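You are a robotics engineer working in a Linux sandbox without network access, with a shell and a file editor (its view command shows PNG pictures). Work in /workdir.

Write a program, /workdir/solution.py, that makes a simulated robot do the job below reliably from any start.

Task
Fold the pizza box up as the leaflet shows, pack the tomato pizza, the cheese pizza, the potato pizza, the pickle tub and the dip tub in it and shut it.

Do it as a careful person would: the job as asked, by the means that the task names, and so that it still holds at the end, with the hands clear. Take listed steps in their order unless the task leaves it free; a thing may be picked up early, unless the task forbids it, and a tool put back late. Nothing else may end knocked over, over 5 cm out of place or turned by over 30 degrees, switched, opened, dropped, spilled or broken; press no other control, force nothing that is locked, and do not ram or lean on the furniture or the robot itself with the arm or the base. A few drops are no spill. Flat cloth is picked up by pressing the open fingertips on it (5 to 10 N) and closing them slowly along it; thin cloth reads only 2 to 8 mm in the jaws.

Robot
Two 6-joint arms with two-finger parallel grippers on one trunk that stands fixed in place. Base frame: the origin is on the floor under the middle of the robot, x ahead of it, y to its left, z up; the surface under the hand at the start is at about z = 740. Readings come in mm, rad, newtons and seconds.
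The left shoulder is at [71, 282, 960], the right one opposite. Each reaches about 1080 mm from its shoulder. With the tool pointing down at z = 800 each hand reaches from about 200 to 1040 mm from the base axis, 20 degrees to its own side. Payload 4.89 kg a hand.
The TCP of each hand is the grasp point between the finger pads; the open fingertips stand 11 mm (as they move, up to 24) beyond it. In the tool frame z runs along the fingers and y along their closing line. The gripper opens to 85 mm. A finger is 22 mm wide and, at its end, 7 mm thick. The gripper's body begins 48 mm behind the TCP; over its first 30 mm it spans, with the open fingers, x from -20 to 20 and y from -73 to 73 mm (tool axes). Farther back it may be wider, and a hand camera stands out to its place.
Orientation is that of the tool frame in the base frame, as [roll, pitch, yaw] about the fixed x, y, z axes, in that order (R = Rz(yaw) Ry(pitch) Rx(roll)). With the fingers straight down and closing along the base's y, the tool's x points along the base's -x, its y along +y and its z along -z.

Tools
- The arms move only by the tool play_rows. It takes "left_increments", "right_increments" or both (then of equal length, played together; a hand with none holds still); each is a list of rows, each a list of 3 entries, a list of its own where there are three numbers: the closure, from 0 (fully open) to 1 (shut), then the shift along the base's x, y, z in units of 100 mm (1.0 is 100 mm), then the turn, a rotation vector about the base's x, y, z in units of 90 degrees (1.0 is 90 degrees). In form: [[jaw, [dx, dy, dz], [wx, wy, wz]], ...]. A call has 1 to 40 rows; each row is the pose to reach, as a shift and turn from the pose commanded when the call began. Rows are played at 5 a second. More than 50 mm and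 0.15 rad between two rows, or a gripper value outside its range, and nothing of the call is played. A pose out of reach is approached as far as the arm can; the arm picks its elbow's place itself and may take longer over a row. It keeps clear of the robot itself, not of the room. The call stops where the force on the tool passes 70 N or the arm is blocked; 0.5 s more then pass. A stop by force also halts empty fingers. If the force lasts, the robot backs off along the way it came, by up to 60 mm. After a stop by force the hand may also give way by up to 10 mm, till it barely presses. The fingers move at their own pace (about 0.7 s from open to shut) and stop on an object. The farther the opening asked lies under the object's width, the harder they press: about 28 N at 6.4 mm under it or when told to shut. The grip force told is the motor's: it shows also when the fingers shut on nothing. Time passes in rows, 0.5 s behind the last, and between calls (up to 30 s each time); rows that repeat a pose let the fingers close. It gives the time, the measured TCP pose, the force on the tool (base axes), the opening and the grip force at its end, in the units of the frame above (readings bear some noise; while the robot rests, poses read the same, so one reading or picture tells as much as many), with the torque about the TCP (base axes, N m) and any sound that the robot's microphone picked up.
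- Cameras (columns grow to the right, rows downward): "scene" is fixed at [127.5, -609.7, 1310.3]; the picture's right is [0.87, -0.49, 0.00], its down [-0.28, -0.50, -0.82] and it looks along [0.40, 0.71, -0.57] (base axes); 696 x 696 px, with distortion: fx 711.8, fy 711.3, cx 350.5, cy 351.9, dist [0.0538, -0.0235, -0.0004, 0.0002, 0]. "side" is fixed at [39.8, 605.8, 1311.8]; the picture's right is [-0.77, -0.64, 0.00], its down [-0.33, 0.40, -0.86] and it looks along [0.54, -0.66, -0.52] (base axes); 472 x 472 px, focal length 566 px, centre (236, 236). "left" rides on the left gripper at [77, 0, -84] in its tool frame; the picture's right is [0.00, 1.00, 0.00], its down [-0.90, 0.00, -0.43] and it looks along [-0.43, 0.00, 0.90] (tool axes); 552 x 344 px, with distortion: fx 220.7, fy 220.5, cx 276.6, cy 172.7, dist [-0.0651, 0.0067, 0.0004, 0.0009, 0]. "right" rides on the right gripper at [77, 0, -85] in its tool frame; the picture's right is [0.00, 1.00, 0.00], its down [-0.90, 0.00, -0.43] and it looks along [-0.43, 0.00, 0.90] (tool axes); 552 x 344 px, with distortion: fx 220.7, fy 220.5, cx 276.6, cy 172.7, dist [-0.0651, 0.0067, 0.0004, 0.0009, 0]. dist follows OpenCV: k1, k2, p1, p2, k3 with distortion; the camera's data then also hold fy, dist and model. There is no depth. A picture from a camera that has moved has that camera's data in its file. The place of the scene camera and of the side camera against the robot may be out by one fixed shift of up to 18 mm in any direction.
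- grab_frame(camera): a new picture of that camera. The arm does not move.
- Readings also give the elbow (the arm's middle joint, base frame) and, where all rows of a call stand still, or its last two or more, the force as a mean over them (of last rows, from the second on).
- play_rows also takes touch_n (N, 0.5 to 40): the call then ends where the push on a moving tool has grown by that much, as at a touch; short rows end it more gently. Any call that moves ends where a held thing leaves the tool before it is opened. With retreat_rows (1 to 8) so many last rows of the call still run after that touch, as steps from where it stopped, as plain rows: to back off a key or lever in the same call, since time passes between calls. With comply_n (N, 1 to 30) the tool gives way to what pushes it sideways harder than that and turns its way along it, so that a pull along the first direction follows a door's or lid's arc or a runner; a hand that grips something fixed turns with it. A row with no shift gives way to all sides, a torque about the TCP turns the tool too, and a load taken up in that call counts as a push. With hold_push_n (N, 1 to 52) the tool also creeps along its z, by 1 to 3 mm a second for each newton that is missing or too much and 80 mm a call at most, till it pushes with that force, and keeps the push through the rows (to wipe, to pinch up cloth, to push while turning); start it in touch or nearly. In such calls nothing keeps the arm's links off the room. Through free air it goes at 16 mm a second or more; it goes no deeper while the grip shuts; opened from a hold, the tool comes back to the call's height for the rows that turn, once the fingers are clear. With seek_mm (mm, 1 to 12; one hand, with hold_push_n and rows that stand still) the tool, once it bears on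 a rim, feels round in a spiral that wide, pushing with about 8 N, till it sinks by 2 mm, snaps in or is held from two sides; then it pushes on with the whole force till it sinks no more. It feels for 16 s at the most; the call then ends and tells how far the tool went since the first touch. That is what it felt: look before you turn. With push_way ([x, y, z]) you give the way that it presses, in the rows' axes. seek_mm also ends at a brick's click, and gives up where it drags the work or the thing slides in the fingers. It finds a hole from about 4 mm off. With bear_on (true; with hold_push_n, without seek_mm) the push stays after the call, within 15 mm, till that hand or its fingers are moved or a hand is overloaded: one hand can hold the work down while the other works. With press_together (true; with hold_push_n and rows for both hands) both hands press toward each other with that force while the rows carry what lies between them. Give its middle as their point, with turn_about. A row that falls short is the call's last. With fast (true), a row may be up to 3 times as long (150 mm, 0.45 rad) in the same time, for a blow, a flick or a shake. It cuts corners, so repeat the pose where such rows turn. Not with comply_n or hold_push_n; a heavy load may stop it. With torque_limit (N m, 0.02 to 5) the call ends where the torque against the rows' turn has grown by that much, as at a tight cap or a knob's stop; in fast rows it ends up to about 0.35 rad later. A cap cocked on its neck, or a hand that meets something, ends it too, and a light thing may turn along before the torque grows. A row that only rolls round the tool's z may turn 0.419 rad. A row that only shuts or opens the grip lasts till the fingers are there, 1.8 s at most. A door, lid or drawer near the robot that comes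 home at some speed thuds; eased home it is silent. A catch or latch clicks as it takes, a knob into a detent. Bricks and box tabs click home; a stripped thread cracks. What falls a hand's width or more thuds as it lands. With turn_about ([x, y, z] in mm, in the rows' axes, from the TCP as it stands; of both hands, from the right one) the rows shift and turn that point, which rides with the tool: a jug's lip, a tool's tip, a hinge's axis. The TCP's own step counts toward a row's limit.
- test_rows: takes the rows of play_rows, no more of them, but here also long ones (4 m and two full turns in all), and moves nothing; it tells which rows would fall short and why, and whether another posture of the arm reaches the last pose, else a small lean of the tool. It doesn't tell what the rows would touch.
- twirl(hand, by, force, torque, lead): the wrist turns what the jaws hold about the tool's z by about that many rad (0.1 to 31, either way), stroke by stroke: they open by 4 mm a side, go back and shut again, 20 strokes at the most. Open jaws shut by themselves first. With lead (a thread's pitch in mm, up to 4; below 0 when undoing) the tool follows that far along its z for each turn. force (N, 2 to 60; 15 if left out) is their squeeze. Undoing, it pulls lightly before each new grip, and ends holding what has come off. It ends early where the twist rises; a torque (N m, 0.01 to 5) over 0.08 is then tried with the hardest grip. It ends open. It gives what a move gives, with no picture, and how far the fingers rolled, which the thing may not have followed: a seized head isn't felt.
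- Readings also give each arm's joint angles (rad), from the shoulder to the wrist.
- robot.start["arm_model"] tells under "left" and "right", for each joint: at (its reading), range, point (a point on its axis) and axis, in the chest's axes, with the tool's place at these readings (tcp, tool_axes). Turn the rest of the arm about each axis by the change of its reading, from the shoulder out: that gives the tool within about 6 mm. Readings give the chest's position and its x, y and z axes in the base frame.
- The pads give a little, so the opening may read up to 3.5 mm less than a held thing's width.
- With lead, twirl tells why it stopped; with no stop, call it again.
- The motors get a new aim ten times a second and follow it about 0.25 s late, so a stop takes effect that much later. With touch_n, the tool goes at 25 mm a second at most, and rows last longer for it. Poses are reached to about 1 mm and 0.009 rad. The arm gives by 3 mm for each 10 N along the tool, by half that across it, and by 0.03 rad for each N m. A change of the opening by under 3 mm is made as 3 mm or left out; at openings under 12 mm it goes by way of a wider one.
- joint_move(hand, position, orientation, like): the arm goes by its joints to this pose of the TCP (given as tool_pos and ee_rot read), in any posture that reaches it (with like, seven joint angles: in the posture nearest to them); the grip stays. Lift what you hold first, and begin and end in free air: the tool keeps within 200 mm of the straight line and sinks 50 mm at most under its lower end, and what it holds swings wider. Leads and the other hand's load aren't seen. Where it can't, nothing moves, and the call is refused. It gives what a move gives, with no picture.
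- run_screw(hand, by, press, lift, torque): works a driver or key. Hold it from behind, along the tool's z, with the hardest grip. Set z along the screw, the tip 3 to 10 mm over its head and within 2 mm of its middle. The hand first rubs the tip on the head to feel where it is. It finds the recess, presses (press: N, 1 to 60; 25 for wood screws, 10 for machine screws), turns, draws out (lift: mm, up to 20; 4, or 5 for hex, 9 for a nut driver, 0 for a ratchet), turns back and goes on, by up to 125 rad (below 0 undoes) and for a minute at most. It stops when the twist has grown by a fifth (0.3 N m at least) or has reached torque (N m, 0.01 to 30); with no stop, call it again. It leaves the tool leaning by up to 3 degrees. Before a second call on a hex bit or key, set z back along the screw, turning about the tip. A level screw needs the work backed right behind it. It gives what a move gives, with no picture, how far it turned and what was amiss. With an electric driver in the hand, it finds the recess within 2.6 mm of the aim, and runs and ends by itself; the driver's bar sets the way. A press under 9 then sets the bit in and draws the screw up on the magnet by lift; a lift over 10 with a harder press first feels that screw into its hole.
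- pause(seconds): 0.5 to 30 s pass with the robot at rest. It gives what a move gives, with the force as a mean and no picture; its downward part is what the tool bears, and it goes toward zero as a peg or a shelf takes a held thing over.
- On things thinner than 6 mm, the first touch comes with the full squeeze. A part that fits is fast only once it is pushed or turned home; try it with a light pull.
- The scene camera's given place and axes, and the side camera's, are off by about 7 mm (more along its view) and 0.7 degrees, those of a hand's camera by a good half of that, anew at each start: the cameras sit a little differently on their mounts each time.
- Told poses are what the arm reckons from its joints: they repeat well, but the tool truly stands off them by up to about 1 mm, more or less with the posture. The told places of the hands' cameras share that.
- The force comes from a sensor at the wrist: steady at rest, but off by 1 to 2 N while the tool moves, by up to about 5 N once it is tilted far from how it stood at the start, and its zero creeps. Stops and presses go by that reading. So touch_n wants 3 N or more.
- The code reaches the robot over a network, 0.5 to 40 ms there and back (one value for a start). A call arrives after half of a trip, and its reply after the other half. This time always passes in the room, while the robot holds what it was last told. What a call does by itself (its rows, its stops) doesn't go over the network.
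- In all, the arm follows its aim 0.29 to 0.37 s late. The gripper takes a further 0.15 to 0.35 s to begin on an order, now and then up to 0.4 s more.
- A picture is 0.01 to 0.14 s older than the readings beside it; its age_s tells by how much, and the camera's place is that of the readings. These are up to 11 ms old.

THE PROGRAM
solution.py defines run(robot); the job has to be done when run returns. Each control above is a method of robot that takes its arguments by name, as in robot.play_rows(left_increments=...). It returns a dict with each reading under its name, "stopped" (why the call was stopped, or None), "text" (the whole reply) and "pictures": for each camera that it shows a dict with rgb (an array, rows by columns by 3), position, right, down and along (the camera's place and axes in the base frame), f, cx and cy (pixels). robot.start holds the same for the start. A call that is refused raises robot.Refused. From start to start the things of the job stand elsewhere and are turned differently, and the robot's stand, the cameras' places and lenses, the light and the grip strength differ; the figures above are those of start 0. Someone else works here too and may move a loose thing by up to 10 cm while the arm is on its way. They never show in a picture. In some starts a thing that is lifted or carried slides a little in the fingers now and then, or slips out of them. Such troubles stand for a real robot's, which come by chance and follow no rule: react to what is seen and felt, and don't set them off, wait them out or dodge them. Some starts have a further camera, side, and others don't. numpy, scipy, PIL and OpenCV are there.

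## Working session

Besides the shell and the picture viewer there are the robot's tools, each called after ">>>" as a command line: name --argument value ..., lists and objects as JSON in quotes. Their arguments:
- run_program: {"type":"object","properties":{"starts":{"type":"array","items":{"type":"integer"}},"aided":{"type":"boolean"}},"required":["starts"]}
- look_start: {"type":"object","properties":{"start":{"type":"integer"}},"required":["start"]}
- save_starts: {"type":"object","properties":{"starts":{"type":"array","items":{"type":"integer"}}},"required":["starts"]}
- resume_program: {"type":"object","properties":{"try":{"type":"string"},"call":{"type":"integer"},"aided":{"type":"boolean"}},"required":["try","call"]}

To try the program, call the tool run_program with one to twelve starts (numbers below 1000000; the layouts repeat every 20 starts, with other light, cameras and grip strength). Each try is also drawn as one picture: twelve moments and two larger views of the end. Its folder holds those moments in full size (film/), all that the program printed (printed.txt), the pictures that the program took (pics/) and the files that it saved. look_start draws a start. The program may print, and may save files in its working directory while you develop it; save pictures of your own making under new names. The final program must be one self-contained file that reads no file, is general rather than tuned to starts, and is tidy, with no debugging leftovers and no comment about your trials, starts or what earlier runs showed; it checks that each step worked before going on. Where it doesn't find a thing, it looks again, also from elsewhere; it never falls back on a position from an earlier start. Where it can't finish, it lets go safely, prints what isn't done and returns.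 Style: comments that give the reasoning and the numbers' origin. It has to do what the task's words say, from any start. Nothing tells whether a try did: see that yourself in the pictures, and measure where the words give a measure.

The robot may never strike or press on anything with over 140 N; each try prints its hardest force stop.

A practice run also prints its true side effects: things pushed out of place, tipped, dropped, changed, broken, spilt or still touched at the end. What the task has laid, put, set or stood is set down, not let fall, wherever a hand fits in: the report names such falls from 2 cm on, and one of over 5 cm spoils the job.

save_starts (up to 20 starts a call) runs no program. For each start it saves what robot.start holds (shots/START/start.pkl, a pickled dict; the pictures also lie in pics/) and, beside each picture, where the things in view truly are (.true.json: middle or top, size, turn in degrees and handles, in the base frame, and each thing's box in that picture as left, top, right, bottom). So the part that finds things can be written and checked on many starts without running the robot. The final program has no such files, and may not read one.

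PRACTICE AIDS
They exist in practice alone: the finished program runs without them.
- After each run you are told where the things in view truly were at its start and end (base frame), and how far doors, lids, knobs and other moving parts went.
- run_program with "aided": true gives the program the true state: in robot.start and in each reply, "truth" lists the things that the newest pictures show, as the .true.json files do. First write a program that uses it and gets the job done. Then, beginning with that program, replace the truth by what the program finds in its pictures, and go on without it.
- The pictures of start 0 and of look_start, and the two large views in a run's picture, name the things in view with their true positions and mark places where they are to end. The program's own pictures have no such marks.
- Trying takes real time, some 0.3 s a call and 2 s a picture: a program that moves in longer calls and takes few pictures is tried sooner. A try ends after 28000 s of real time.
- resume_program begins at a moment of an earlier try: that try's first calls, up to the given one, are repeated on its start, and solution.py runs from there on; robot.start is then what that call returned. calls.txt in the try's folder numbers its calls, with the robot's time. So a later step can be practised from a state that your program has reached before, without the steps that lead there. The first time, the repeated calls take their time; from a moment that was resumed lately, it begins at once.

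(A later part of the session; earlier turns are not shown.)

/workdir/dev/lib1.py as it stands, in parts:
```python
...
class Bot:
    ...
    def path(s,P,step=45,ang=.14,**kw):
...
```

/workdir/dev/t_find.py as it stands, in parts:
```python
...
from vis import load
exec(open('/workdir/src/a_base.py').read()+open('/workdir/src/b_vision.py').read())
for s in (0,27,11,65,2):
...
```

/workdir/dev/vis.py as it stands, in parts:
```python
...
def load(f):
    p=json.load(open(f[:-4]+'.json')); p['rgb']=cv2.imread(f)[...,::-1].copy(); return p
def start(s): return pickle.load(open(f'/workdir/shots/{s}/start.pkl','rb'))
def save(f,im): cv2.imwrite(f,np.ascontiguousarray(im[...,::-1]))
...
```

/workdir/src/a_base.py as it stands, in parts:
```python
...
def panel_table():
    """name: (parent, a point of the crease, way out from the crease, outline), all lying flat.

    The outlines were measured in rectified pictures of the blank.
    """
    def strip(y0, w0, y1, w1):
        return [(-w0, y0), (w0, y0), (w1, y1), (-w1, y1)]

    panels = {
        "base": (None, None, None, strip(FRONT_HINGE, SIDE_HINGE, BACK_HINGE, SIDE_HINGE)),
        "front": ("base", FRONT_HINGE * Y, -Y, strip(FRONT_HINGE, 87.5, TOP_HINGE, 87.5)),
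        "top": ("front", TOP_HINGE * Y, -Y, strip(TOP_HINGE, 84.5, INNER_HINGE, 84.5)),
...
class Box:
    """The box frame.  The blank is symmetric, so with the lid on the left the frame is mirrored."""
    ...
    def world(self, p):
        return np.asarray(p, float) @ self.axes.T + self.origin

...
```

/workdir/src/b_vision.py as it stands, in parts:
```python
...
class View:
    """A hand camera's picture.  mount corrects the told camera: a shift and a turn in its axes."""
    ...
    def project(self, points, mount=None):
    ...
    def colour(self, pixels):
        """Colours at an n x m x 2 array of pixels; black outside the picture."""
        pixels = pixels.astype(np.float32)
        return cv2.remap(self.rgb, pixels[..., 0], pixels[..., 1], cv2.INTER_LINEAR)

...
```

```bash
cd /workdir && cat src/c_food.py; cat runs/081_start31/log.txt; ls runs/081_start31 runs/081_start31/pics; cat dev/x_tilt.py; cat exp.sh resume.sh fresh.sh build.sh sl.sh
```

```text
# ------------------------------------------------------------------ seeing the food

# All five are round.  kind: the rim's radius and height, the mix of log red, green and blue that is
# high on it (crust is golden, the pickle lid green, the dip lid white), and its least step there.
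KINDS = {
    "pizza": (28.5, 17.5, (0.3, 0.7, -1), 0.15),
    "pickle tub": (22.0, 21.0, (-1, 2, -1), 0.4),
    "dip tub": (22.0, 21.0, (0, 0, 1), 0.05),
}
FOOT = {"pizza": 25.0, "pickle tub": 18.0, "dip tub": 18.0}  # the radius it stands on
RAYS = np.array([(cosd(a), sind(a), 0) for a in range(0, 360, 10)])


class Disc:
    """The round top of a thing of this kind, fitted near `centre` and named by its colours."""

    def __init__(self, view, kind, centre):
        self.view, self.kind, self.name, self.pallor = view, kind, None, 0.0
        # White on light grey is faint, so the dark ring printed on the dip's lid is tried first.
        for printed in (True, False) if kind == "dip tub" else (False,):
            self.centre = np.array(centre, float)
            if all(self.fit_circle(span, printed) > need for span, need in ((9, 0.35), (6, 0.45), (4, 0.6))):
                self.name = self.judge(printed)
                break

    def rings(self, radii):
        """Log colours on circles round the centre, as rays by radii, and which rays are in sight."""
        pixels = self.view.project(self.centre + RAYS[:, None] * np.reshape(radii, (-1, 1)))
        rgb = self.view.colour(pixels)
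        return np.log(rgb + 6), np.all(rgb.max(-1) > 0.7 * self.view.black, 1)

    def fit_circle(self, span, printed):
        """Move the centre to fit the rim, or the printed ring; returns the share of rays that agree."""
        radius, _, mix, least = KINDS[self.kind]
        radius -= 2.6 * printed
        radii = radius + np.arange(-span - 3, span + 3.1, 0.5)
        colours, use = self.rings(radii)
        level = np.float32(colours @ mix)
        filled = cv2.morphologyEx(level, cv2.MORPH_CLOSE, np.ones((1, 9)))  # without thin dark lines
        if printed:
            strength = (filled - level)[:, 6:-6]
        else:
            filled = np.lib.stride_tricks.sliding_window_view(filled, 5, axis=1).mean(-1)
            strength = filled[:, :-8] - filled[:, 8:]
            # Toward the camera the thing's side is seen, and the top's rim is no outline.
            use &= RAYS @ unit((self.view.camera()[0] - self.centre) * [1, 1, 0]) < 0.55
        if use.sum() < 12:
            return 0.0
        found, strength = radii[6:-6][strength[use].argmax(1)], strength[use].max(1)

        def misses(v):
            return found - radius - v[2] - RAYS[use, :2] @ v[:2]

        v = least_squares(lambda v: np.r_[misses(v), v[2]], np.zeros(3), loss="cauchy", f_scale=span / 4).x
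        self.centre[:2] += v[:2]
        agree = (np.abs(misses(v)) < (1.1 if printed else 1.8)) & (strength > least)
        return np.mean(agree) if abs(v[2]) < 0.6 * span else 0.0

    def judge(self, printed):
        """The thing's name, or None: other food and the leaflet's drawings are roundish too."""
        radius = KINDS[self.kind][0]
        middle, rim = (np.median(self.rings(radius * np.array(shares))[0], (0, 1))
                       for shares in (np.linspace(0.1, 0.64, 10), (0.86, 0.92)))
        red, yellow = -np.diff(middle)
        crust_red, crust_yellow = -np.diff(rim)
        if self.kind == "pickle tub":
            return self.kind if red < -0.15 and yellow > 0.3 else None
        if self.kind == "dip tub":
            around = self.rings(radius + np.array([6, 10, 14]))[0][..., 2]
            stands_out = printed or middle[2] > np.percentile(around, 85) + 0.05
            return self.kind if stands_out and abs(yellow - self.view.cast) < 0.15 else None
        # Against the crust, tomato is 0.3 to 0.5 redder; the other two are 0.1 to 0.25 less red.
        # Cheese is about as yellow as the crust, potato 0.2 paler.
        if crust_yellow - self.view.cast < 0.3 or -0.05 < red - crust_red < 0.18:
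            return None
        self.pallor = crust_yellow - yellow
        return "tomato pizza" if red > crust_red else "pale pizza"


def find_food(view, kind, around, span, floor=TABLE):
    """The things of this kind that stand on `floor` within `span` of `around`, in x and in y."""
    radius, height, mix, least = KINDS[kind]
    cell = 2.0
    steps = np.arange(-span - 50, span + 50.1, cell)
    grid = np.stack(np.meshgrid(around[0] + steps, around[1] + steps, [floor + height], indexing="ij"), -1)[:, :, 0]
    rgb = view.colour(view.project(grid))
    in_sight = np.float32(rgb.max(-1) > 0.8 * view.black)
    level = np.float32(np.log(rgb + 6) @ mix) * in_sight
    u, v = np.meshgrid(*[np.arange(-24, 25) * cell] * 2)
    offset, sector = np.hypot(u, v), np.degrees(np.arctan2(u, v)) % 360 // 60
    ring = (offset > radius + 4) & (offset < radius + 14)
    means = []
    for mask in [offset < radius - 2] + [ring & (sector == k) for k in range(6)]:
        total, share = (cv2.filter2D(image, -1, np.float32(mask / mask.sum())) for image in (level, in_sight))
        means.append(np.where(share > 0.5, total / np.maximum(share, 0.5), -np.inf))
    # A disc stands out from five sixths of its surroundings; an edge or a corner does not.
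    rest = np.sort(means[1:], 0)
    score = np.where(np.isfinite(rest[-3]), means[0] - np.maximum(rest[-2], -9), 0).astype(np.float32)
    peaks = np.argwhere((score == cv2.dilate(score, np.ones((21, 21)))) & (score > 0.6 * least))
    peaks = sorted(map(tuple, peaks), key=lambda peak: -score[peak])[:120]
    # In the hand's shadow the contrast may give no peak, so the expected place is tried as well.
    discs = [Disc(view, kind, seed) for seed in [(*around[:2], floor + height), *(grid[peak] for peak in peaks)]]
    return [disc for disc in discs if disc.name and np.abs(disc.centre[:2] - around[:2]).max() < span]


def find_fallen(views, kind, around, floor_at, others):
    """Score (1 at best), tilt, heading and middle of a thing that fell near `around`, however it lies.

    Its outline is that of two rims, and the lower of them touches the floor.  The pose that counts
    is the one with the most of the thing's colour just inside that outline and the least outside.
    """
    radius, _, mix, least = KINDS[kind]
    rims = np.r_[RAYS[::3] * FOOT[kind] - 10 * Z, RAYS[::3] * radius + 10 * Z]
    ways = RAYS[::3, :2]
    levels = []
    for view in views:
        rgb = cv2.GaussianBlur(view.rgb, (0, 0), 1.0)
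        level = np.log(rgb + 6) @ mix
        if kind == "dip tub":  # a pizza is bright in blue too, but it is tan
            level[tan_level(rgb) > view.cast + 0.15] = 0
        levels.append(np.float32(np.where(rgb.max(-1) > 0.7 * view.black, level, np.nan)))

    def best_place(tilt, heading, centre, span, probe):
        shape = rims @ (turn(Z, heading) @ turn(Y, tilt)).T
        steps = np.arange(-span, span + 1e-6, 1.5 * probe)
        places = np.stack(np.meshgrid(centre[0] + steps, centre[1] + steps, [0.0]), -1).reshape(-1, 3)
        places[:, 2] = TABLE + floor_at(places) - shape[:, 2].min()
        score = -9.0 * sum(np.linalg.norm(places[:, :2] - place[:2], axis=1) < 30 for place in others)
        for view, level in zip(views, levels):
            pixels = view.project(places[:, None] + shape)
            outline = np.take_along_axis(pixels, np.argmax(pixels @ ways.T, 1)[..., None], 1)
            inside, outside = (cv2.remap(level, np.float32(outline + side * probe * ways), None,
                                         cv2.INTER_LINEAR, borderValue=np.nan) for side in (-1, 1))
            score = score + np.nansum(np.clip((inside - outside) / (2 * least), -1, 1), 1) / len(ways) / len(views)
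        return score.max(), tilt, heading, places[score.argmax()]

    poses = [best_place(tilt, heading, around, 130, 4)
             for tilt in (0, 50, 78, 130, 180) for heading in range(0, 360, 30 if tilt % 180 else 360)]
    for keep, spread, probe in ((12, 12, 2.5), (6, 6, 1.8), (2, 3, 1.2)):
        poses = [max((best_place(tilt + spread * a, heading + spread * b, place, 3 * probe, probe)
                      for a in (-1, 0, 1) for b in (-1, 0, 1)), key=lambda pose: pose[0])
                 for _, tilt, heading, place in sorted(poses, key=lambda pose: -pose[0])[:keep]]
    return max(poses, key=lambda pose: pose[0])
126 227 STEP t
127 229   move r [  0.5 -87.9  64.1] F[0.9 0.5 0. ] w45.2/0.1 hold [ 0.9  0.2 49.4] 
128 232   move r [  0.2 -88.3  22. ] F[-0.   0.3 -1. ] w45.2/0.1 hold [ 0.5  0.2 48.8] 
129 233   move r [ -0.  -89.5  20.5] F[ 0.7 -4.2  2. ] w9.6/22.9 hold [ 0.6  0.7 48.2] 
130 234   move l [ 1.9 29.  26.1] F[0.  0.  0.4] w0.0/18.1  
131 237   move l [  0.2 329.  240.8] F[-0.5  0.  -0.2] w0.0/18.5  
132 238   move r [ -0.2 -94.1  22. ] F[ 0.5  0.5 -1.3] w9.6/22.7  
137 241   move r [ 19.6 -92.3  21.6] F[ 0.1  0.6 -1.2] w9.6/22.8  
142 243   move l [ -0.4 380.1  53.5] F[-0.7  0.2  2.1] w0.0/18.8  
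147 245   move l [ -0.4 337.6  45. ] F[-0.3  0.5  1.9] w0.0/18.5  
152 247   move r [ -0.1 -87.9  20.5] F[ 0.9 -0.9  2.1] w9.6/22.7 l [  0.  333.8  57.5] F[-0.1  0.7  0.1] w0.0/18.8  
157 252   move l [ -0.1  66.3 227.6] F[0.2 1.1 0. ] w0.0/18.4  
161 252 t: 251.8
left_tool_pos: [430.6, 232.3, 990.7]
left_ee_rot: [-2.88, 0.006, 3.052]
left_ft_force: [-0.1, 1.1, 0.0]
left_mean force: [0.19, 0.65, 0.2]
left_torque: [-0.11, 0.0, 0.0]
left_width: 0.0
left_grip_force: 18.4
left_joint angles: [-0.024, -0.216, 0.0, 2.175, 1.934, 1.309, -0.117]
left_elbow: [-30.9, 410.9, 1375.0]
right_tool_pos: [416.2, 72.6, 784.3]
right_ee_rot: [3.14, 0.002, 3.049]
right_ft_force: [-1.5, -0.6, 2.9]
right_mean force: [-0.86, 0.14, 2.25]
right_torque: [-0.04, -0.12, 0.09]
right_width: 9.6
right_grip_force: 22.5
right_joint angles: [0.723, 0.571, 0.0, 1.838, 2.412, 1.571, 0.815]
right_elbow: [227.9, -263.1, 1316.9]
left joints allow a turn about the tool's z of: [2.793, -3.142]
chest position: [-0.0, 0.1, 959.8]
chest axes: [[1.0, 0.0, 0.0], [0.0, 1.0, 0.0], [0.0, 0.0, 1.0]]
runs/081_start31:
calls.txt
film
film.png
log.txt
pics
printed.txt
solution.py
state_end.txt
state_t.txt

runs/081_start31/pics:
155_right.json
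155_right.png
162_left.json
162_left.png
163_right.json
163_right.png
164_scene.json
164_scene.png
165_side.json
165_side.png
167_left.json
167_left.png
168_right.json
168_right.png
169_scene.json
169_scene.png
170_side.json
170_side.png
172_left.json
172_left.png
173_right.json
173_right.png
174_scene.json
174_scene.png
175_side.json
175_side.png
177_left.json
177_left.png
178_right.json
178_right.png
179_scene.json
179_scene.png
180_side.json
180_side.png
182_left.json
182_left.png
183_right.json
183_right.png
184_scene.json
184_scene.png
185_side.json
185_side.png
187_left.json
187_left.png
188_right.json
188_right.png
189_scene.json
189_scene.png
190_side.json
190_side.png
class Exp(Closing):
    def rep(s,tag):
        T={}
        for c in ('left','right','scene','side'):
            try: s.spy.grab_frame(camera=c); T.update(s.spy.T)
            except Exception: pass
        print(tag,np.round(s.tip(s.lid)).astype(int),np.round(s.force(s.lid)).astype(int),' '.join('%s%s%s'%(k[:9],np.round(s.box.local(T[k]['centre'])).astype(int),T[k].get('now',T[k].get('tilt',''))) for k in ('pizza box','lid','lid flap') if k in T))
    def t(s):
        mv=s.arms.move; n=[0]
        def move(*a,**k):
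            r=mv(*a,**k); n[0]+=1
            if 6<=n[0]<=11: s.rep(n[0])
            if n[0]==11: s.L(s.arms.reply['text']); s.arms.move=mv; raise KeyError
            return r
        s.arms.move=move
        try: s.raise_lid()
        except KeyError: pass
#!/bin/bash
# usage: exp.sh RUNDIR STATE FILE step,step  -> experiment class Exp from FILE
cd /workdir; f=runs/$1/state_$2.txt
echo -e "FINE.update(${5:-dict()})
def run(robot): harness(robot,Exp,'$4'.split(','),'$(sed -n 2p $f)')" > dev/r_resume.py
./build.sh src/z_debug.py $3 dev/r_resume.py; echo call $(sed -n 1p $f)
#!/bin/bash
# usage: resume.sh RUNDIR STATE CLASS step,step   -> builds solution.py, prints the call number
cd /workdir; f=runs/$1/state_$2.txt
echo -e "FINE.update(${5:-dict()})
def run(robot): harness(robot,$3,'$4'.split(','),'$(sed -n 2p $f)')" > dev/r_resume.py
./build.sh src/z_debug.py dev/r_resume.py; echo call $(sed -n 1p $f)
#!/bin/bash
cd /workdir; echo "def run(robot): harness(robot,$1,'$2'.split(','))" > dev/r_fresh.py
./build.sh src/z_debug.py dev/r_fresh.py
#!/bin/bash
# usage: build.sh [extra files appended for development]
cd /workdir; cat src/[a-y]_*.py "$@" > solution.py; python -m py_compile solution.py && wc -l solution.py
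#!/bin/bash
# sl.sh RUN FROM [include-regex] [n]: very compact log
sed -n "/$2/,\$p" /workdir/runs/$1/log.txt | grep -E "${3:-.}" | sed -E 's/ e[NF][bf]=[-0-9/?]*//g; s/ s[NF]=9[-0-9/?]*//g; s/ (front|top|inner)=90[-0-9/?]*//g; s/stopped in row.*//; s/(pizza|tub) (pale|tomato|dip|pickle) (pizza|tub)//; s/([0-9])\.[0-9]?([] ])/\1\2/g; s/  */ /g; s/\[ /[/g; s/ \]/]/g' | cut -c1-150 | head -${4:-60}
```

```bash
cd /workdir && cat runs/081_start31/printed.txt | head -20; python - <<'E'
import cv2,numpy as np
d='runs/081_start31/pics/'
ims=[cv2.resize(cv2.imread(d+n),(520,520)) for n in ('169_scene.png','174_scene.png','179_scene.png','170_side.png','175_side.png','180_side.png')]
cv2.imwrite('/tmp/v.png',np.vstack([np.hstack(ims[:3]),np.hstack(ims[3:])]))
E
```

```text
6 [  0 329 241] [ 0 -1  0] pizza box[ 1 -4 27]15
7 [  0 329 241] [ 0 -1 -1] pizza box[ 3 -4 27]16
8 [  0 380  53] [-1  0  2] pizza box[ 2 -4 27]16 lid[  3 217  32]-10.5 lid flap[  4 322  10]0.0
9 [  0 338  45] [0 1 2] pizza box[ 2 -4 27]16 lid[  3 217  32]-10.5 lid flap[  4 322  10]0.0
10 [  0 334  58] [0 1 0] pizza box[0 1 2]0 lid[  1 228   2]1.8 lid flap[  2 334   2]0.0
11 [  0  66 228] [0 1 0] pizza box[0 1 2]0
ALL DONE 161 calls
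```

View /tmp/v.png

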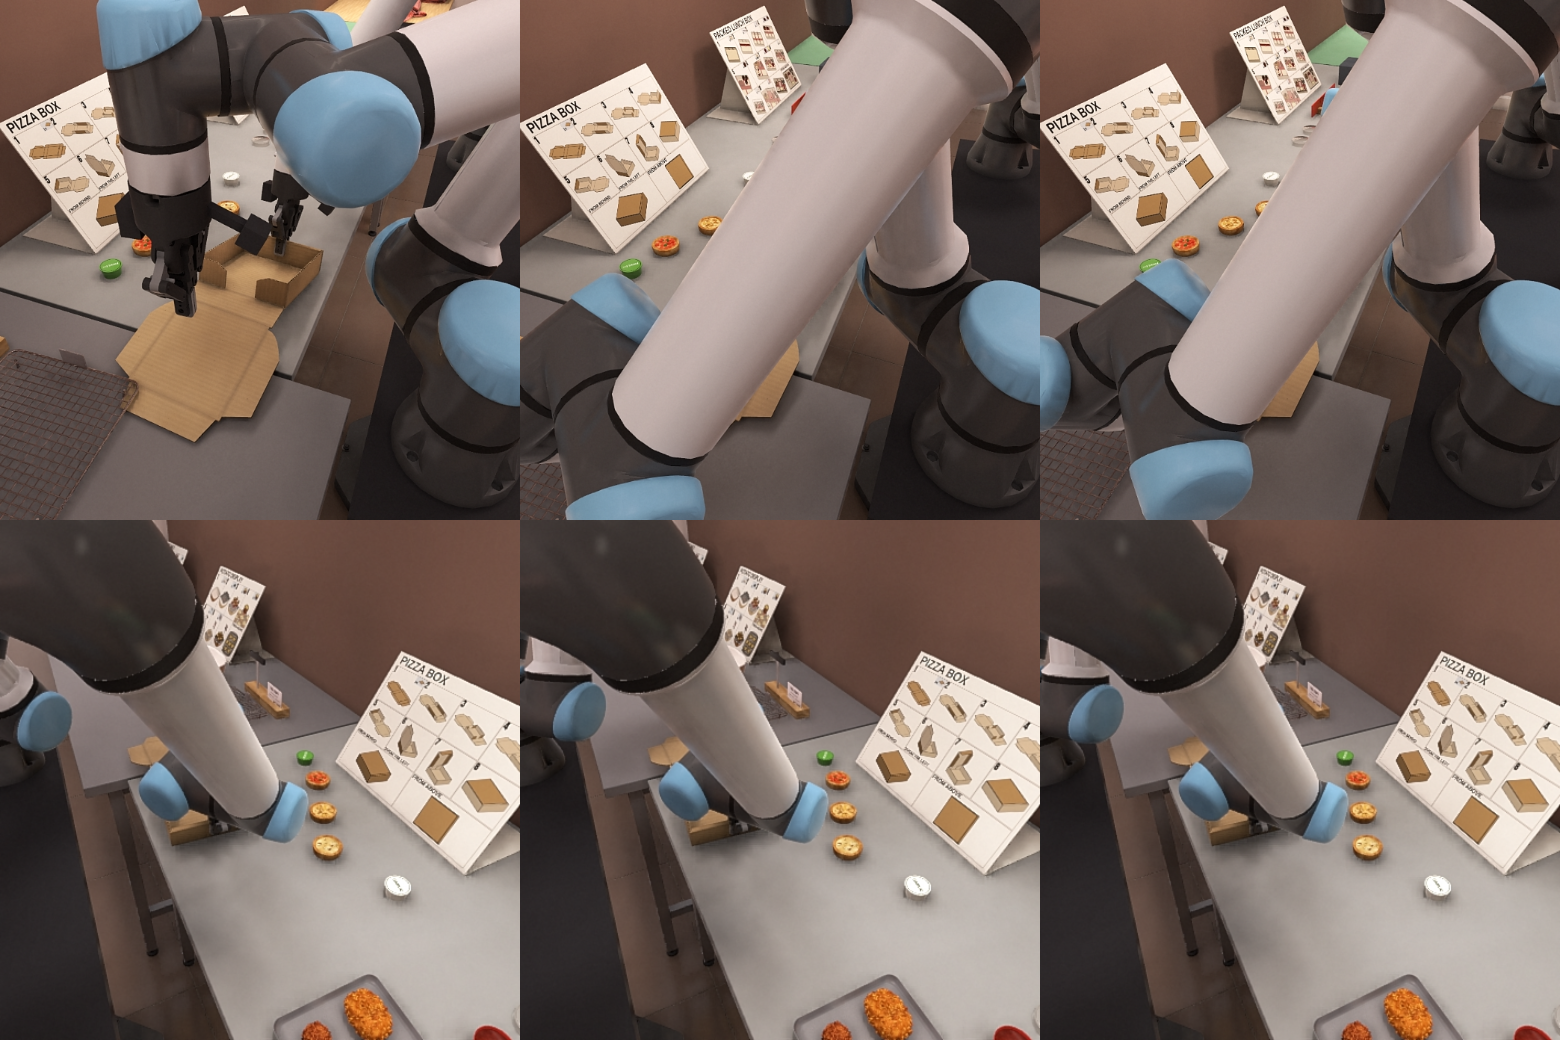

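```bash
cd /workdir && python - <<'E'
import cv2,numpy as np
d='runs/081_start31/pics/'
ims=[cv2.resize(cv2.imread(d+n)[300:640,80:480],(780,663),interpolation=cv2.INTER_CUBIC) for n in ('164_scene.png','169_scene.png')]
ims2=[cv2.resize(cv2.imread(d+n),(780,486),interpolation=cv2.INTER_CUBIC) for n in ('162_left.png','167_left.png')]
cv2.imwrite('/tmp/v.png',np.vstack([np.hstack(ims),np.hstack(ims2)]))
E
cat runs/080_start31/printed.txt | head; cat dev/e_tilt.py
```

```text
flat w9.6 pizza box[0 1 2]0 front wal[  0 -91  26]89.7
17 w9.6 pizza box[ 1 -4 29]16 front wal[  0 -99  27]89.5 lid flap[  0 322  97]0.0
17 swivelled w9.6 pizza box[ 1 -4 28]16 front wal[  0 -99  27]89.5 lid flap[  2 322  97]0.0
21 w9.6 pizza box[ 0 -6 35]20 front wal[   1 -101   27]89.5 lid flap[ -1 314 126]0.0
25 w9.6 pizza box[ 0 -8 41]24 front wal[   1 -103   27]89.5 lid flap[ -1 305 155]0.0
29 w9.6 pizza box[  0 -12  48]28 front wal[   0 -105   27]89.5 lid flap[  0 293 183]0.0
0 w9.6 pizza box[0 0 2]0 front wal[  1 -92  26]89.7 back wall[  0 116   3]2.7
ALL DONE 166 calls
class Exp(Closing):
    def tr(s,tag):
        T={}
        for c in ('left','right','scene'):
            s.spy.grab_frame(camera=c); T.update(s.spy.T)
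        s.L('TRUE',tag,{k:(s.box.local(T[k]['centre']),T[k].get('tilt'),T[k].get('now')) for k in ('pizza box','lid flap','lid','back wall','front wall') if k in T},s.arms.reply[s.front+'_torque'])
    def test(s):
        s.home=s.box; s.clamp(); s.withdraw(s.lid,240)
        for t in (6,12,18):
            s.arms.go(s.front,s.held_at(s.box,t-3),s.held_at(s.box,t)); s.tr(t)
        s.arms.go(s.front,s.held_at(s.box,15),s.held_at(s.box,12)); s.tr(12)
        s.swivel(s.roomy_place(410),12); s.tr('sw'); s.arms.pause(5); s.tr('5s')
```

View /tmp/v.png

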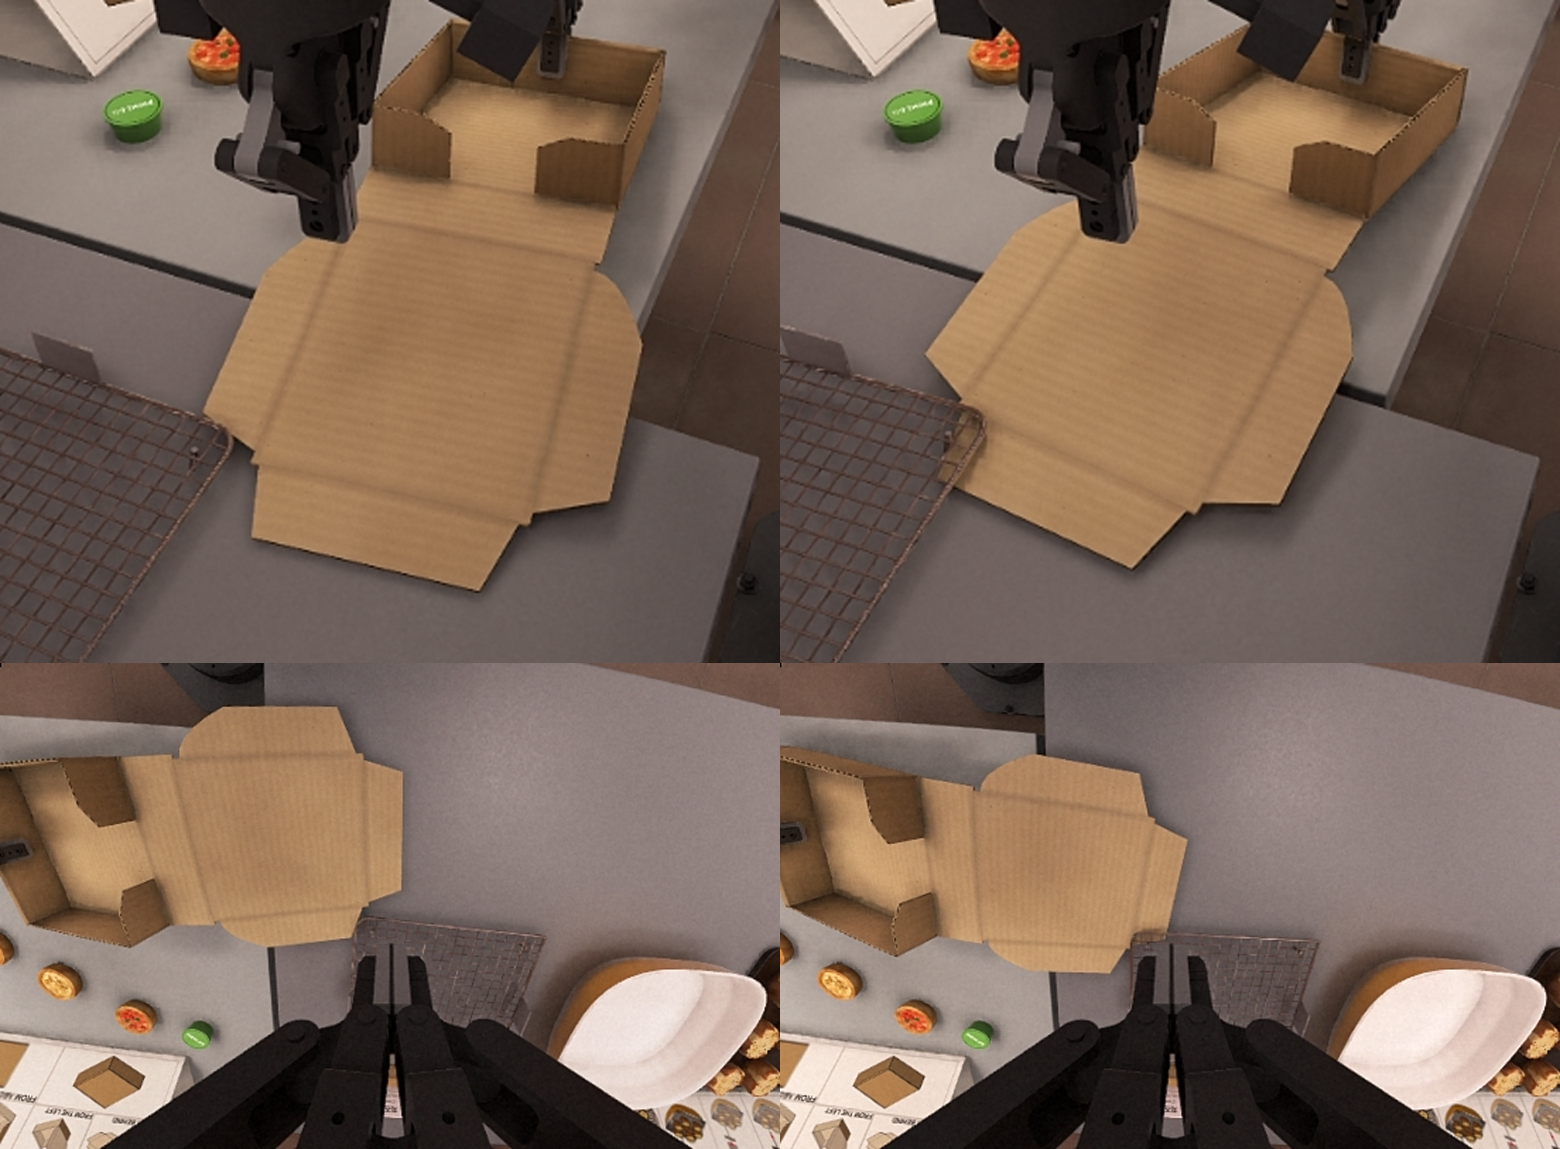

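```bash
cd /workdir && ls shots/31 shots/31/pics | head -30; ls runs/079_start31/pics | head -20; grep -n "SEE" runs/079_start31/log.txt | cut -c1-110 | head -30
```

```text
shots/31:
pics
start.pkl

shots/31/pics:
000_left.json
000_left.png
000_left.true.json
000_right.json
000_right.png
000_right.true.json
000_scene.json
000_scene.png
000_scene.true.json
000_side.json
000_side.png
000_side.true.json
000_left.json
000_left.png
000_right.json
000_right.png
000_scene.json
000_scene.png
000_side.json
000_side.png
002_left.json
002_left.png
003_right.json
003_right.png
006_left.json
006_left.png
007_right.json
007_right.png
009_left.json
009_left.png
010_right.json
010_right.png
11:17 28 SEE [424.2 160.1   7.4] err [0.2 0.1 0.4] n=220 1.00 sF=-1/0
28:34 64 SEE [424.3 160.2   7.5] err [0.3 0.2 0.5] n=241 0.99 sF=94/93 eFf=-38/-39 eFb=-38/-39
31:36 66 SEE [424.5 159.8   7.4] err [ 0.5 -0.2  0.4] n=243 1.00 sN=-3/0 eNb=-2/? sF=94/93 eFf=-39/-39 eFb=-39
47:52 103 SEE [424.3 160.1   7.3] err [0.3 0.1 0.3] n=270 1.00 sN=92/93 eNf=-38/-38 eNb=-37/-38 sF=94/93 eFf=-
51:54 105 SEE [424.1 159.9   7.3] err [ 0.1 -0.1  0.3] n=265 1.00 sN=92/93 eNf=-38/-38 eNb=-38/-38 sF=94/93 eF
56:58 116 SEE [424.1 160.3   7.2] err [0.1 0.3 0.2] n=263 1.00 sN=87/87 eNf=-39/-38 eNb=45/87 sF=94/93 eFf=-39
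59:60 117 SEE [424.4 160.1   7.2] err [0.4 0.1 0.2] n=264 1.00 sN=86/87 eNf=-38/-38 eNb=88/87 sF=94/93 eFf=-38
64:64 128 SEE [423.9 160.4   7.3] err [-0.1  0.4  0.3] n=249 0.98 sN=87/87 eNf=-39/-38 eNb=88/87 sF=89/87 eFf=
71:70 139 SEE [423.3 159.5   6.9] err [ 0.3  0.5 -0.1] n=178 0.96 sN=87/87 eNf=-39/-38 eNb=88/87 sF=88/87 eFf=
76:74 149 SEE [423.9 159.4   6.9] err [ 0.9  0.4 -0.1] n=159 0.95 sN=87/87 eNf=45/86 eNb=88/87 sF=88/87 eFf=-4
79:76 151 SEE [423.6 159.5   6.9] err [ 0.6  0.5 -0.1] n=161 0.96 sN=87/87 eNf=88/86 eNb=88/87 sF=88/87 eFf=-4
84:80 161 SEE [424.2 159.5   6.8] err [ 1.2  0.5 -0.2] n=142 0.92 sN=87/87 eNf=88/86 eNb=88/87 sF=88/87 eFf=49
88:82 162 SEE [424.2 159.4   6.9] err [ 1.2  0.4 -0.1] n=149 0.95 sN=87/87 eNf=88/86 eNb=88/87 sF=88/87 eFf=88
133:126 227 SEE [424.  160.2   6.7] err [ 0.   1.2 -0.3] n=130 0.95 front=90/89 top=90/90 inner=90/89 sN=90/90
149:140 259 SEE [423.4 159.3  -5. ] err [-0.6 -1.7 -0. ] n=241 1.00 front=90/90 top=90/90 inner=90/91 sN=90/90
158:149 281 SEE [422.7 158.4  -5.1] err [-0.3 -1.6 -0.1] n=239 1.00 front=90/90 top=90/89 inner=90/91 sN=90/90
167:158 302 SEE [422.6 157.4  -5.1] err [-0.4 -1.6 -0.1] n=239 1.00 front=90/90 top=90/89 inner=90/92 sN=90/90
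176:167 324 SEE [423.  156.6  -5.1] err [ 0.  -1.4 -0.1] n=237 0.99 front=90/90 top=90/88 inner=90/92 lid=2/? 
```

```bash
cd /workdir && python - <<'E'
import cv2,numpy as np,pickle,json,glob
exec(open('src/a_base.py').read()); exec(open('src/b_vision.py').read())
import os
tiles=[]
for s in range(20):
    st=pickle.load(open(f'shots/{s}/start.pkl','rb'))
    T=None
    for c in ('left','right','scene','side'):
        f=f'shots/{s}/pics/000_{c}.true.json'
        if os.path.exists(f):
            j=json.load(open(f)); j=j if isinstance(j,list) else j.get('things',j)
            for t in j:
                if t['name']=='pizza box': T=t
    box=Box(T['centre'][0],T['centre'][1],T['yaw'])
    xs=np.arange(-260,261,2.); ys=np.arange(-280,470,2.)
    G=np.stack(np.meshgrid(xs,ys,[0],indexing='ij'),-1)[:,:,0]
    lid='left' if box.mirror else 'right'
    best=None
    v=View(st['pictures'][lid],lid,np.zeros(6))
    im=v.colour(v.project(box.world(G)))
    im=np.nan_to_num(im).astype(np.uint8)[...,::-1].copy()
    cv2.putText(im,str(s),(5,20),0,0.7,(0,255,255),2)
    tiles.append(im)
cv2.imwrite('/tmp/v.png',np.vstack([np.hstack(tiles[i:i+4]) for i in range(0,20,4)]))
E
```

```text
(no output)
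```

View /tmp/v.png

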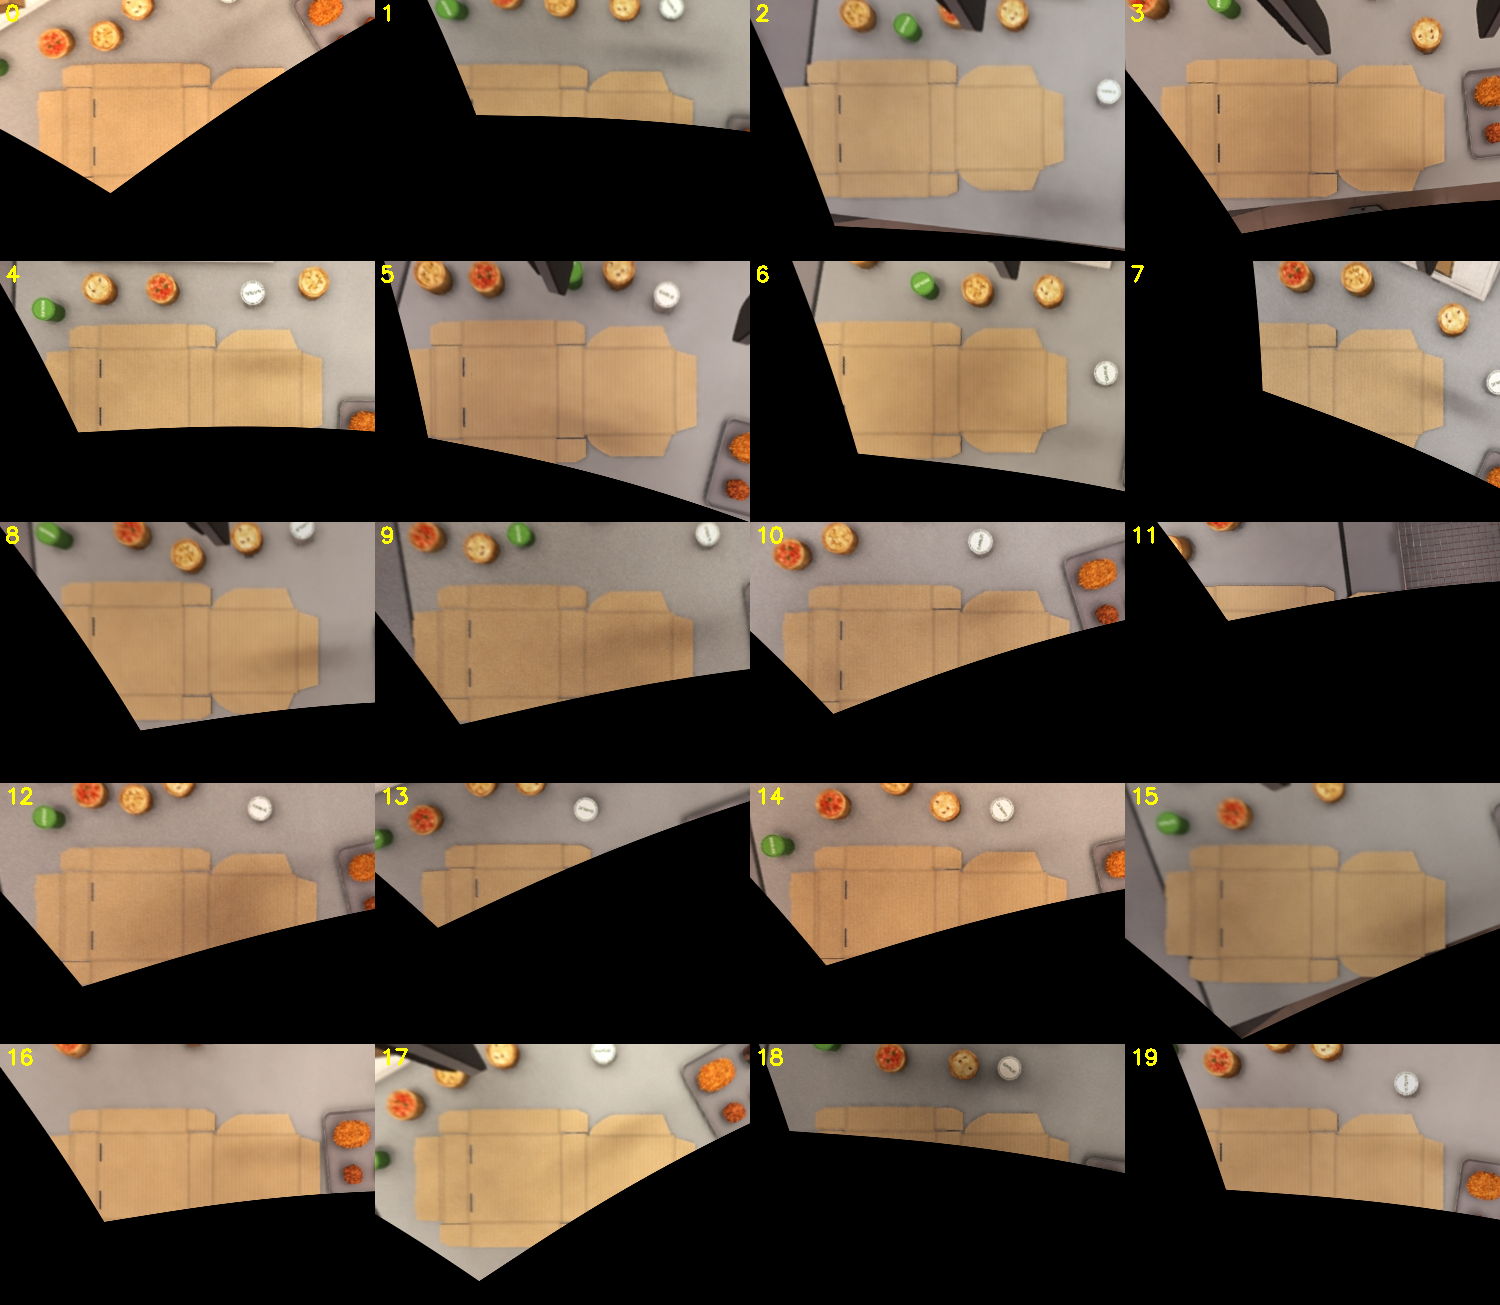

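```bash
cd /workdir; ./sl.sh 079_start27 "STEP fold_front" "." 45; echo; ./sl.sh 074_start95 "STEP fold_front" "." 40; cat dev/ed.py
```

```text
81 166 STEP fold_front
82 168 release l [-1 -16 25] F[-0 -0 -0] w0.0/17 
83 170 withdraw l [-0 -210 200] F[0 1 -0] w0.0/18 
84 174 hold r [0 29 8] F[1 -2 0] w0.0/17 
85 176 hold r [-0 29 3] F[14 -1 48] w0.0/17 
86 179 look l [-11 -149 230] F[-0 -0 -0] w85.1/0 hold [11 1 50] 
87 179 SEE [484 135 203] err [0 1 -0] n=159 0.92 front=-2/0 top=5/? inner=16/? sN=87/87 sF=87/87
87 179 HOLDOFF 1.8
88 182 fold_front l [-0 -175 160] F[0 0 0] w0.0/18 hold [10 1 50] 
89 187 rise l [0 -118 91] F[-0 -0 -0] w0.0/18 hold [10 0 50] 
90 189 roll_front l [0 -193 59] F[-0 -0 -0] w0.0/18 hold [9 1 50] 
91 192 rise l [0 -95 73] F[0 0 -0] w0.0/18 hold [9 1 50] 
92 196 roll_front l [0 -79 55] F[-0 -0 -0] w0.0/18 hold [8 1 49] 
93 198 roll_front l [0 -53 36] F[-0 0 -0] w0.0/19 hold [8 1 49] 
94 200 brace r [-0 31 2] F[0 -15 47] w0.0/18 
95 202 tuck_front l [-0 -55 10] F[-0 0 -0] w0.0/18 hold [0 -12 48] 
96 203 tuck_front l [0 -59 10] F[-0 0 -1] w0.0/19 hold [1 -11 49] 
97 204 tuck_front l [0 -63 10] F[-0 0 -0] w0.0/18 hold [0 -11 49] 
98 205 tuck_front l [-0 -67 10] F[-0 1 -0] w0.0/18 hold [0 -11 49] 
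99 206 tuck_front l [0 -71 10] F[-0 0 -1] w0.0/18 hold [1 -11 49] 
100 206 tuck_front l [0 -75 10] F[-0 0 -1] w0.0/18 hold [1 -11 49] 
101 207 tuck_front l [-0 -79 10] F[0 0 -1] w0.0/18 hold [1 -11 49] 
102 208 tuck_front l [0 -83 10] F[-0 0 -0] w0.0/18 hold [1 -11 49] 
103 209 tuck_front l [0 -87 10] F[-0 0 -1] w0.0/18 hold [1 -10 49] 
104 210 tuck_front l [0 -91 10] F[-0 -0 -0] w0.0/18 hold [1 -10 49] 
105 212 tuck_front l [0 -91 4] F[-1 0 -0] w0.0/18 hold [1 -10 49] 
106 214 tuck_front l [0 -62 75] F[0 0 -1] w0.0/18 hold [1 -9 49] 
107 215 brace r [-0 32 2] F[1 -4 50] w0.0/18 
108 216 seat_tabs l [-0 -80 58] F[0 0 -0] w0.0/18 hold [-0 -1 49] 
109 218 seat_tabs l [-0 -80 10] F[-0 -0 0] w0.0/19 hold [0 -1 50] 
110 219 seat_tabs l [-0 -80 44] F[-0 0 -0] w0.0/17 hold [0 -1 50] 
111 223 look l [-10 -150 230] F[0 0 -0] w85.1/0 hold [0 -2 49] 
112 223 SEE [486 133 204] err [1 -0 0] n=124 0.78 front=94/0 sN=88/87 sF=87/87
112 223 HOLDOFF 0.5
113 226 fold_front l [-0 -174 160] F[-0 0 -0] w0.0/18 hold [0 -1 50] 
114 228 tuck_front l [0 -48 29] F[0 0 -0] w0.0/18 hold [0 -2 49] 
115 230 brace r [0 30 3] F[0 -15 49] w0.0/18 
116 231 tuck_front l [0 -55 10] F[0 0 -0] w0.0/18 hold [-0 -13 49] 
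117 232 tuck_front l [-0 -58 11] F[-0 0 -0] w0.0/18 hold [-0 -12 49] 
118 233 tuck_front l [0 -63 10] F[0 0 -0] w0.0/19 hold [-0 -12 48] 
119 234 tuck_front l [0 -67 10] F[-0 0 -0] w0.0/18 hold [-0 -12 49] 
120 235 tuck_front l [0 -71 10] F[-0 0 0] w0.0/18 hold [-0 -12 49] 
121 236 tuck_front l [-0 -75 10] F[-0 0 -0] w0.0/19 hold [-0 -12 49] 
122 237 tuck_front l [-0 -79 10] F[0 0 -0] w0.0/18 hold [-0 -10 49] 
123 238 tuck_front l [-0 -83 10] F[-0 0 -0] w0.0/17 hold [-1 -10 48] 

79 169 STEP fold_front
80 170 brace l [-2 -16 3] F[0 1 42] w0.0/30 
81 171 release l [1 -15 26] F[0 -0 -0] w0.0/30 
82 173 withdraw l [0 -209 200] F[-0 0 0] w0.0/30 
83 176 hold r [0 29 7] F[-0 1 2] w0.0/27 
84 178 hold r [-0 29 2] F[7 8 48] w0.0/28 
85 180 look l [-10 -150 230] F[-0 -0 0] w85.1/0 hold [8 9 49] 
86 180 SEE [530 122 159] err [0 0 -0] n=159 0.97 sN=88/88 sF=88/87
87 185 fold_front l [-0 -175 159] F[-0 -0 0] w0.0/30 hold [7 8 49] 
88 186 brace r [-1 29 2] F[-0 10 50] w0.0/28 
89 188 start_fold l [-0 -191 29] F[0 0 0] w0.0/30 hold [0 9 48] 
90 190 start_fold l [0 -211 3] F[-0 -0 0] w0.0/30 hold [-0 8 48] 
91 191 start_fold l [0 -211 0] F[-0 0 1] w0.0/29 hold [-0 8 48] touch
92 192 start_fold l [0 -209 1] F[-0 -0 -0] w0.0/30 hold [0 8 47] 
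93 194 start_fold l [0 -206 1] F[-1 -1 0] w0.0/27 hold [0 8 48] touch
94 196 start_fold l [-0 -206 0] F[1 -15 3] w0.0/27 hold [-0 8 48] 
95 196 start_fold l [-0 -206 0] F[1 -15 3] w0.0/27 hold [-0 8 48] 
96 198 start_fold l [-0 -206 0] F[1 -15 0] w0.0/27 hold [0 8 48] 
97 199 start_fold l [-0 -183 42] F[2 -9 8] w0.0/27 hold [-0 7 48] 
98 200 start_fold l [-0 -211 43] F[-0 0 0] w0.0/29 hold [-0 8 48] 
99 201 brace r [-1 28 3] F[0 3 50] w0.0/28 
100 205 rise l [-0 -117 91] F[0 -1 0] w0.0/28 hold [-0 -1 47] 
101 207 roll_front l [0 -192 59] F[-0 0 0] w0.0/30 hold [0 -0 47] 
102 210 rise l [0 -94 73] F[1 -1 2] w0.0/27 hold [-0 -1 47] 
103 213 roll_front l [-0 -79 57] F[-0 -2 4] w0.0/27 hold [-0 -1 47] 
104 216 roll_front l [-0 -52 37] F[-0 0 5] w0.0/27 hold [-0 -1 47] 
105 217 brace r [-1 29 3] F[-0 -13 49] w0.0/28 
106 219 tuck_front l [-0 -54 10] F[0 3 3] w0.0/28 hold [-0 -13 47] 
107 220 tuck_front l [-0 -56 9] F[-1 6 0] w0.0/27 hold [-0 -13 47] 
108 221 tuck_front l [0 -57 10] F[-1 7 1] w0.0/28 hold [-0 -13 47] 
109 222 tuck_front l [-0 -58 10] F[-1 13 2] w0.0/27 hold [-0 -13 47] 
110 222 tuck_front l [-0 -58 10] F[0 18 2] w0.0/28 hold [-0 -13 47] 
111 223 tuck_front l [0 -59 10] F[-0 22 2] w0.0/27 hold [-0 -14 47] 
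112 224 tuck_front l [0 -62 10] F[-0 18 3] w0.0/27 hold [-0 -14 47] 
113 225 tuck_front l [0 -64 11] F[-0 19 3] w0.0/27 hold [-0 -14 47] 
114 226 tuck_front l [0 -66 11] F[0 20 5] w0.0/28 hold [-0 -14 47] 
115 226 tuck_front l [0 -67 11] F[-0 20 5] w0.0/28 hold [-0 -14 47] 
116 227 tuck_front l [0 -69 11] F[-0 19 4] w0.0/27 hold [-0 -14 47] 
117 228 tuck_front l [0 -73 11] F[0 17 5] w0.0/27 hold [-0 -14 47] 
118 229 tuck_front l [0 -73 11] F[1 21 5] w0.0/27 hold [-0 -14 47] 
def sub(f,a,b):
    f='/workdir/src/'+f if '/' not in f else f
    s=open(f).read(); assert s.count(a)==1,(f,a,s.count(a)); open(f,'w').write(s.replace(a,b))
def between(f,a,z,b):
    """replace from a up to (not including) z"""
    f='/workdir/src/'+f if '/' not in f else f
    s=open(f).read(); assert s.count(a)==1,(f,a,s.count(a)); i=s.index(a); k=s.index(z,i+1) if z else len(s); open(f,'w').write(s[:i]+b+s[k:])
```

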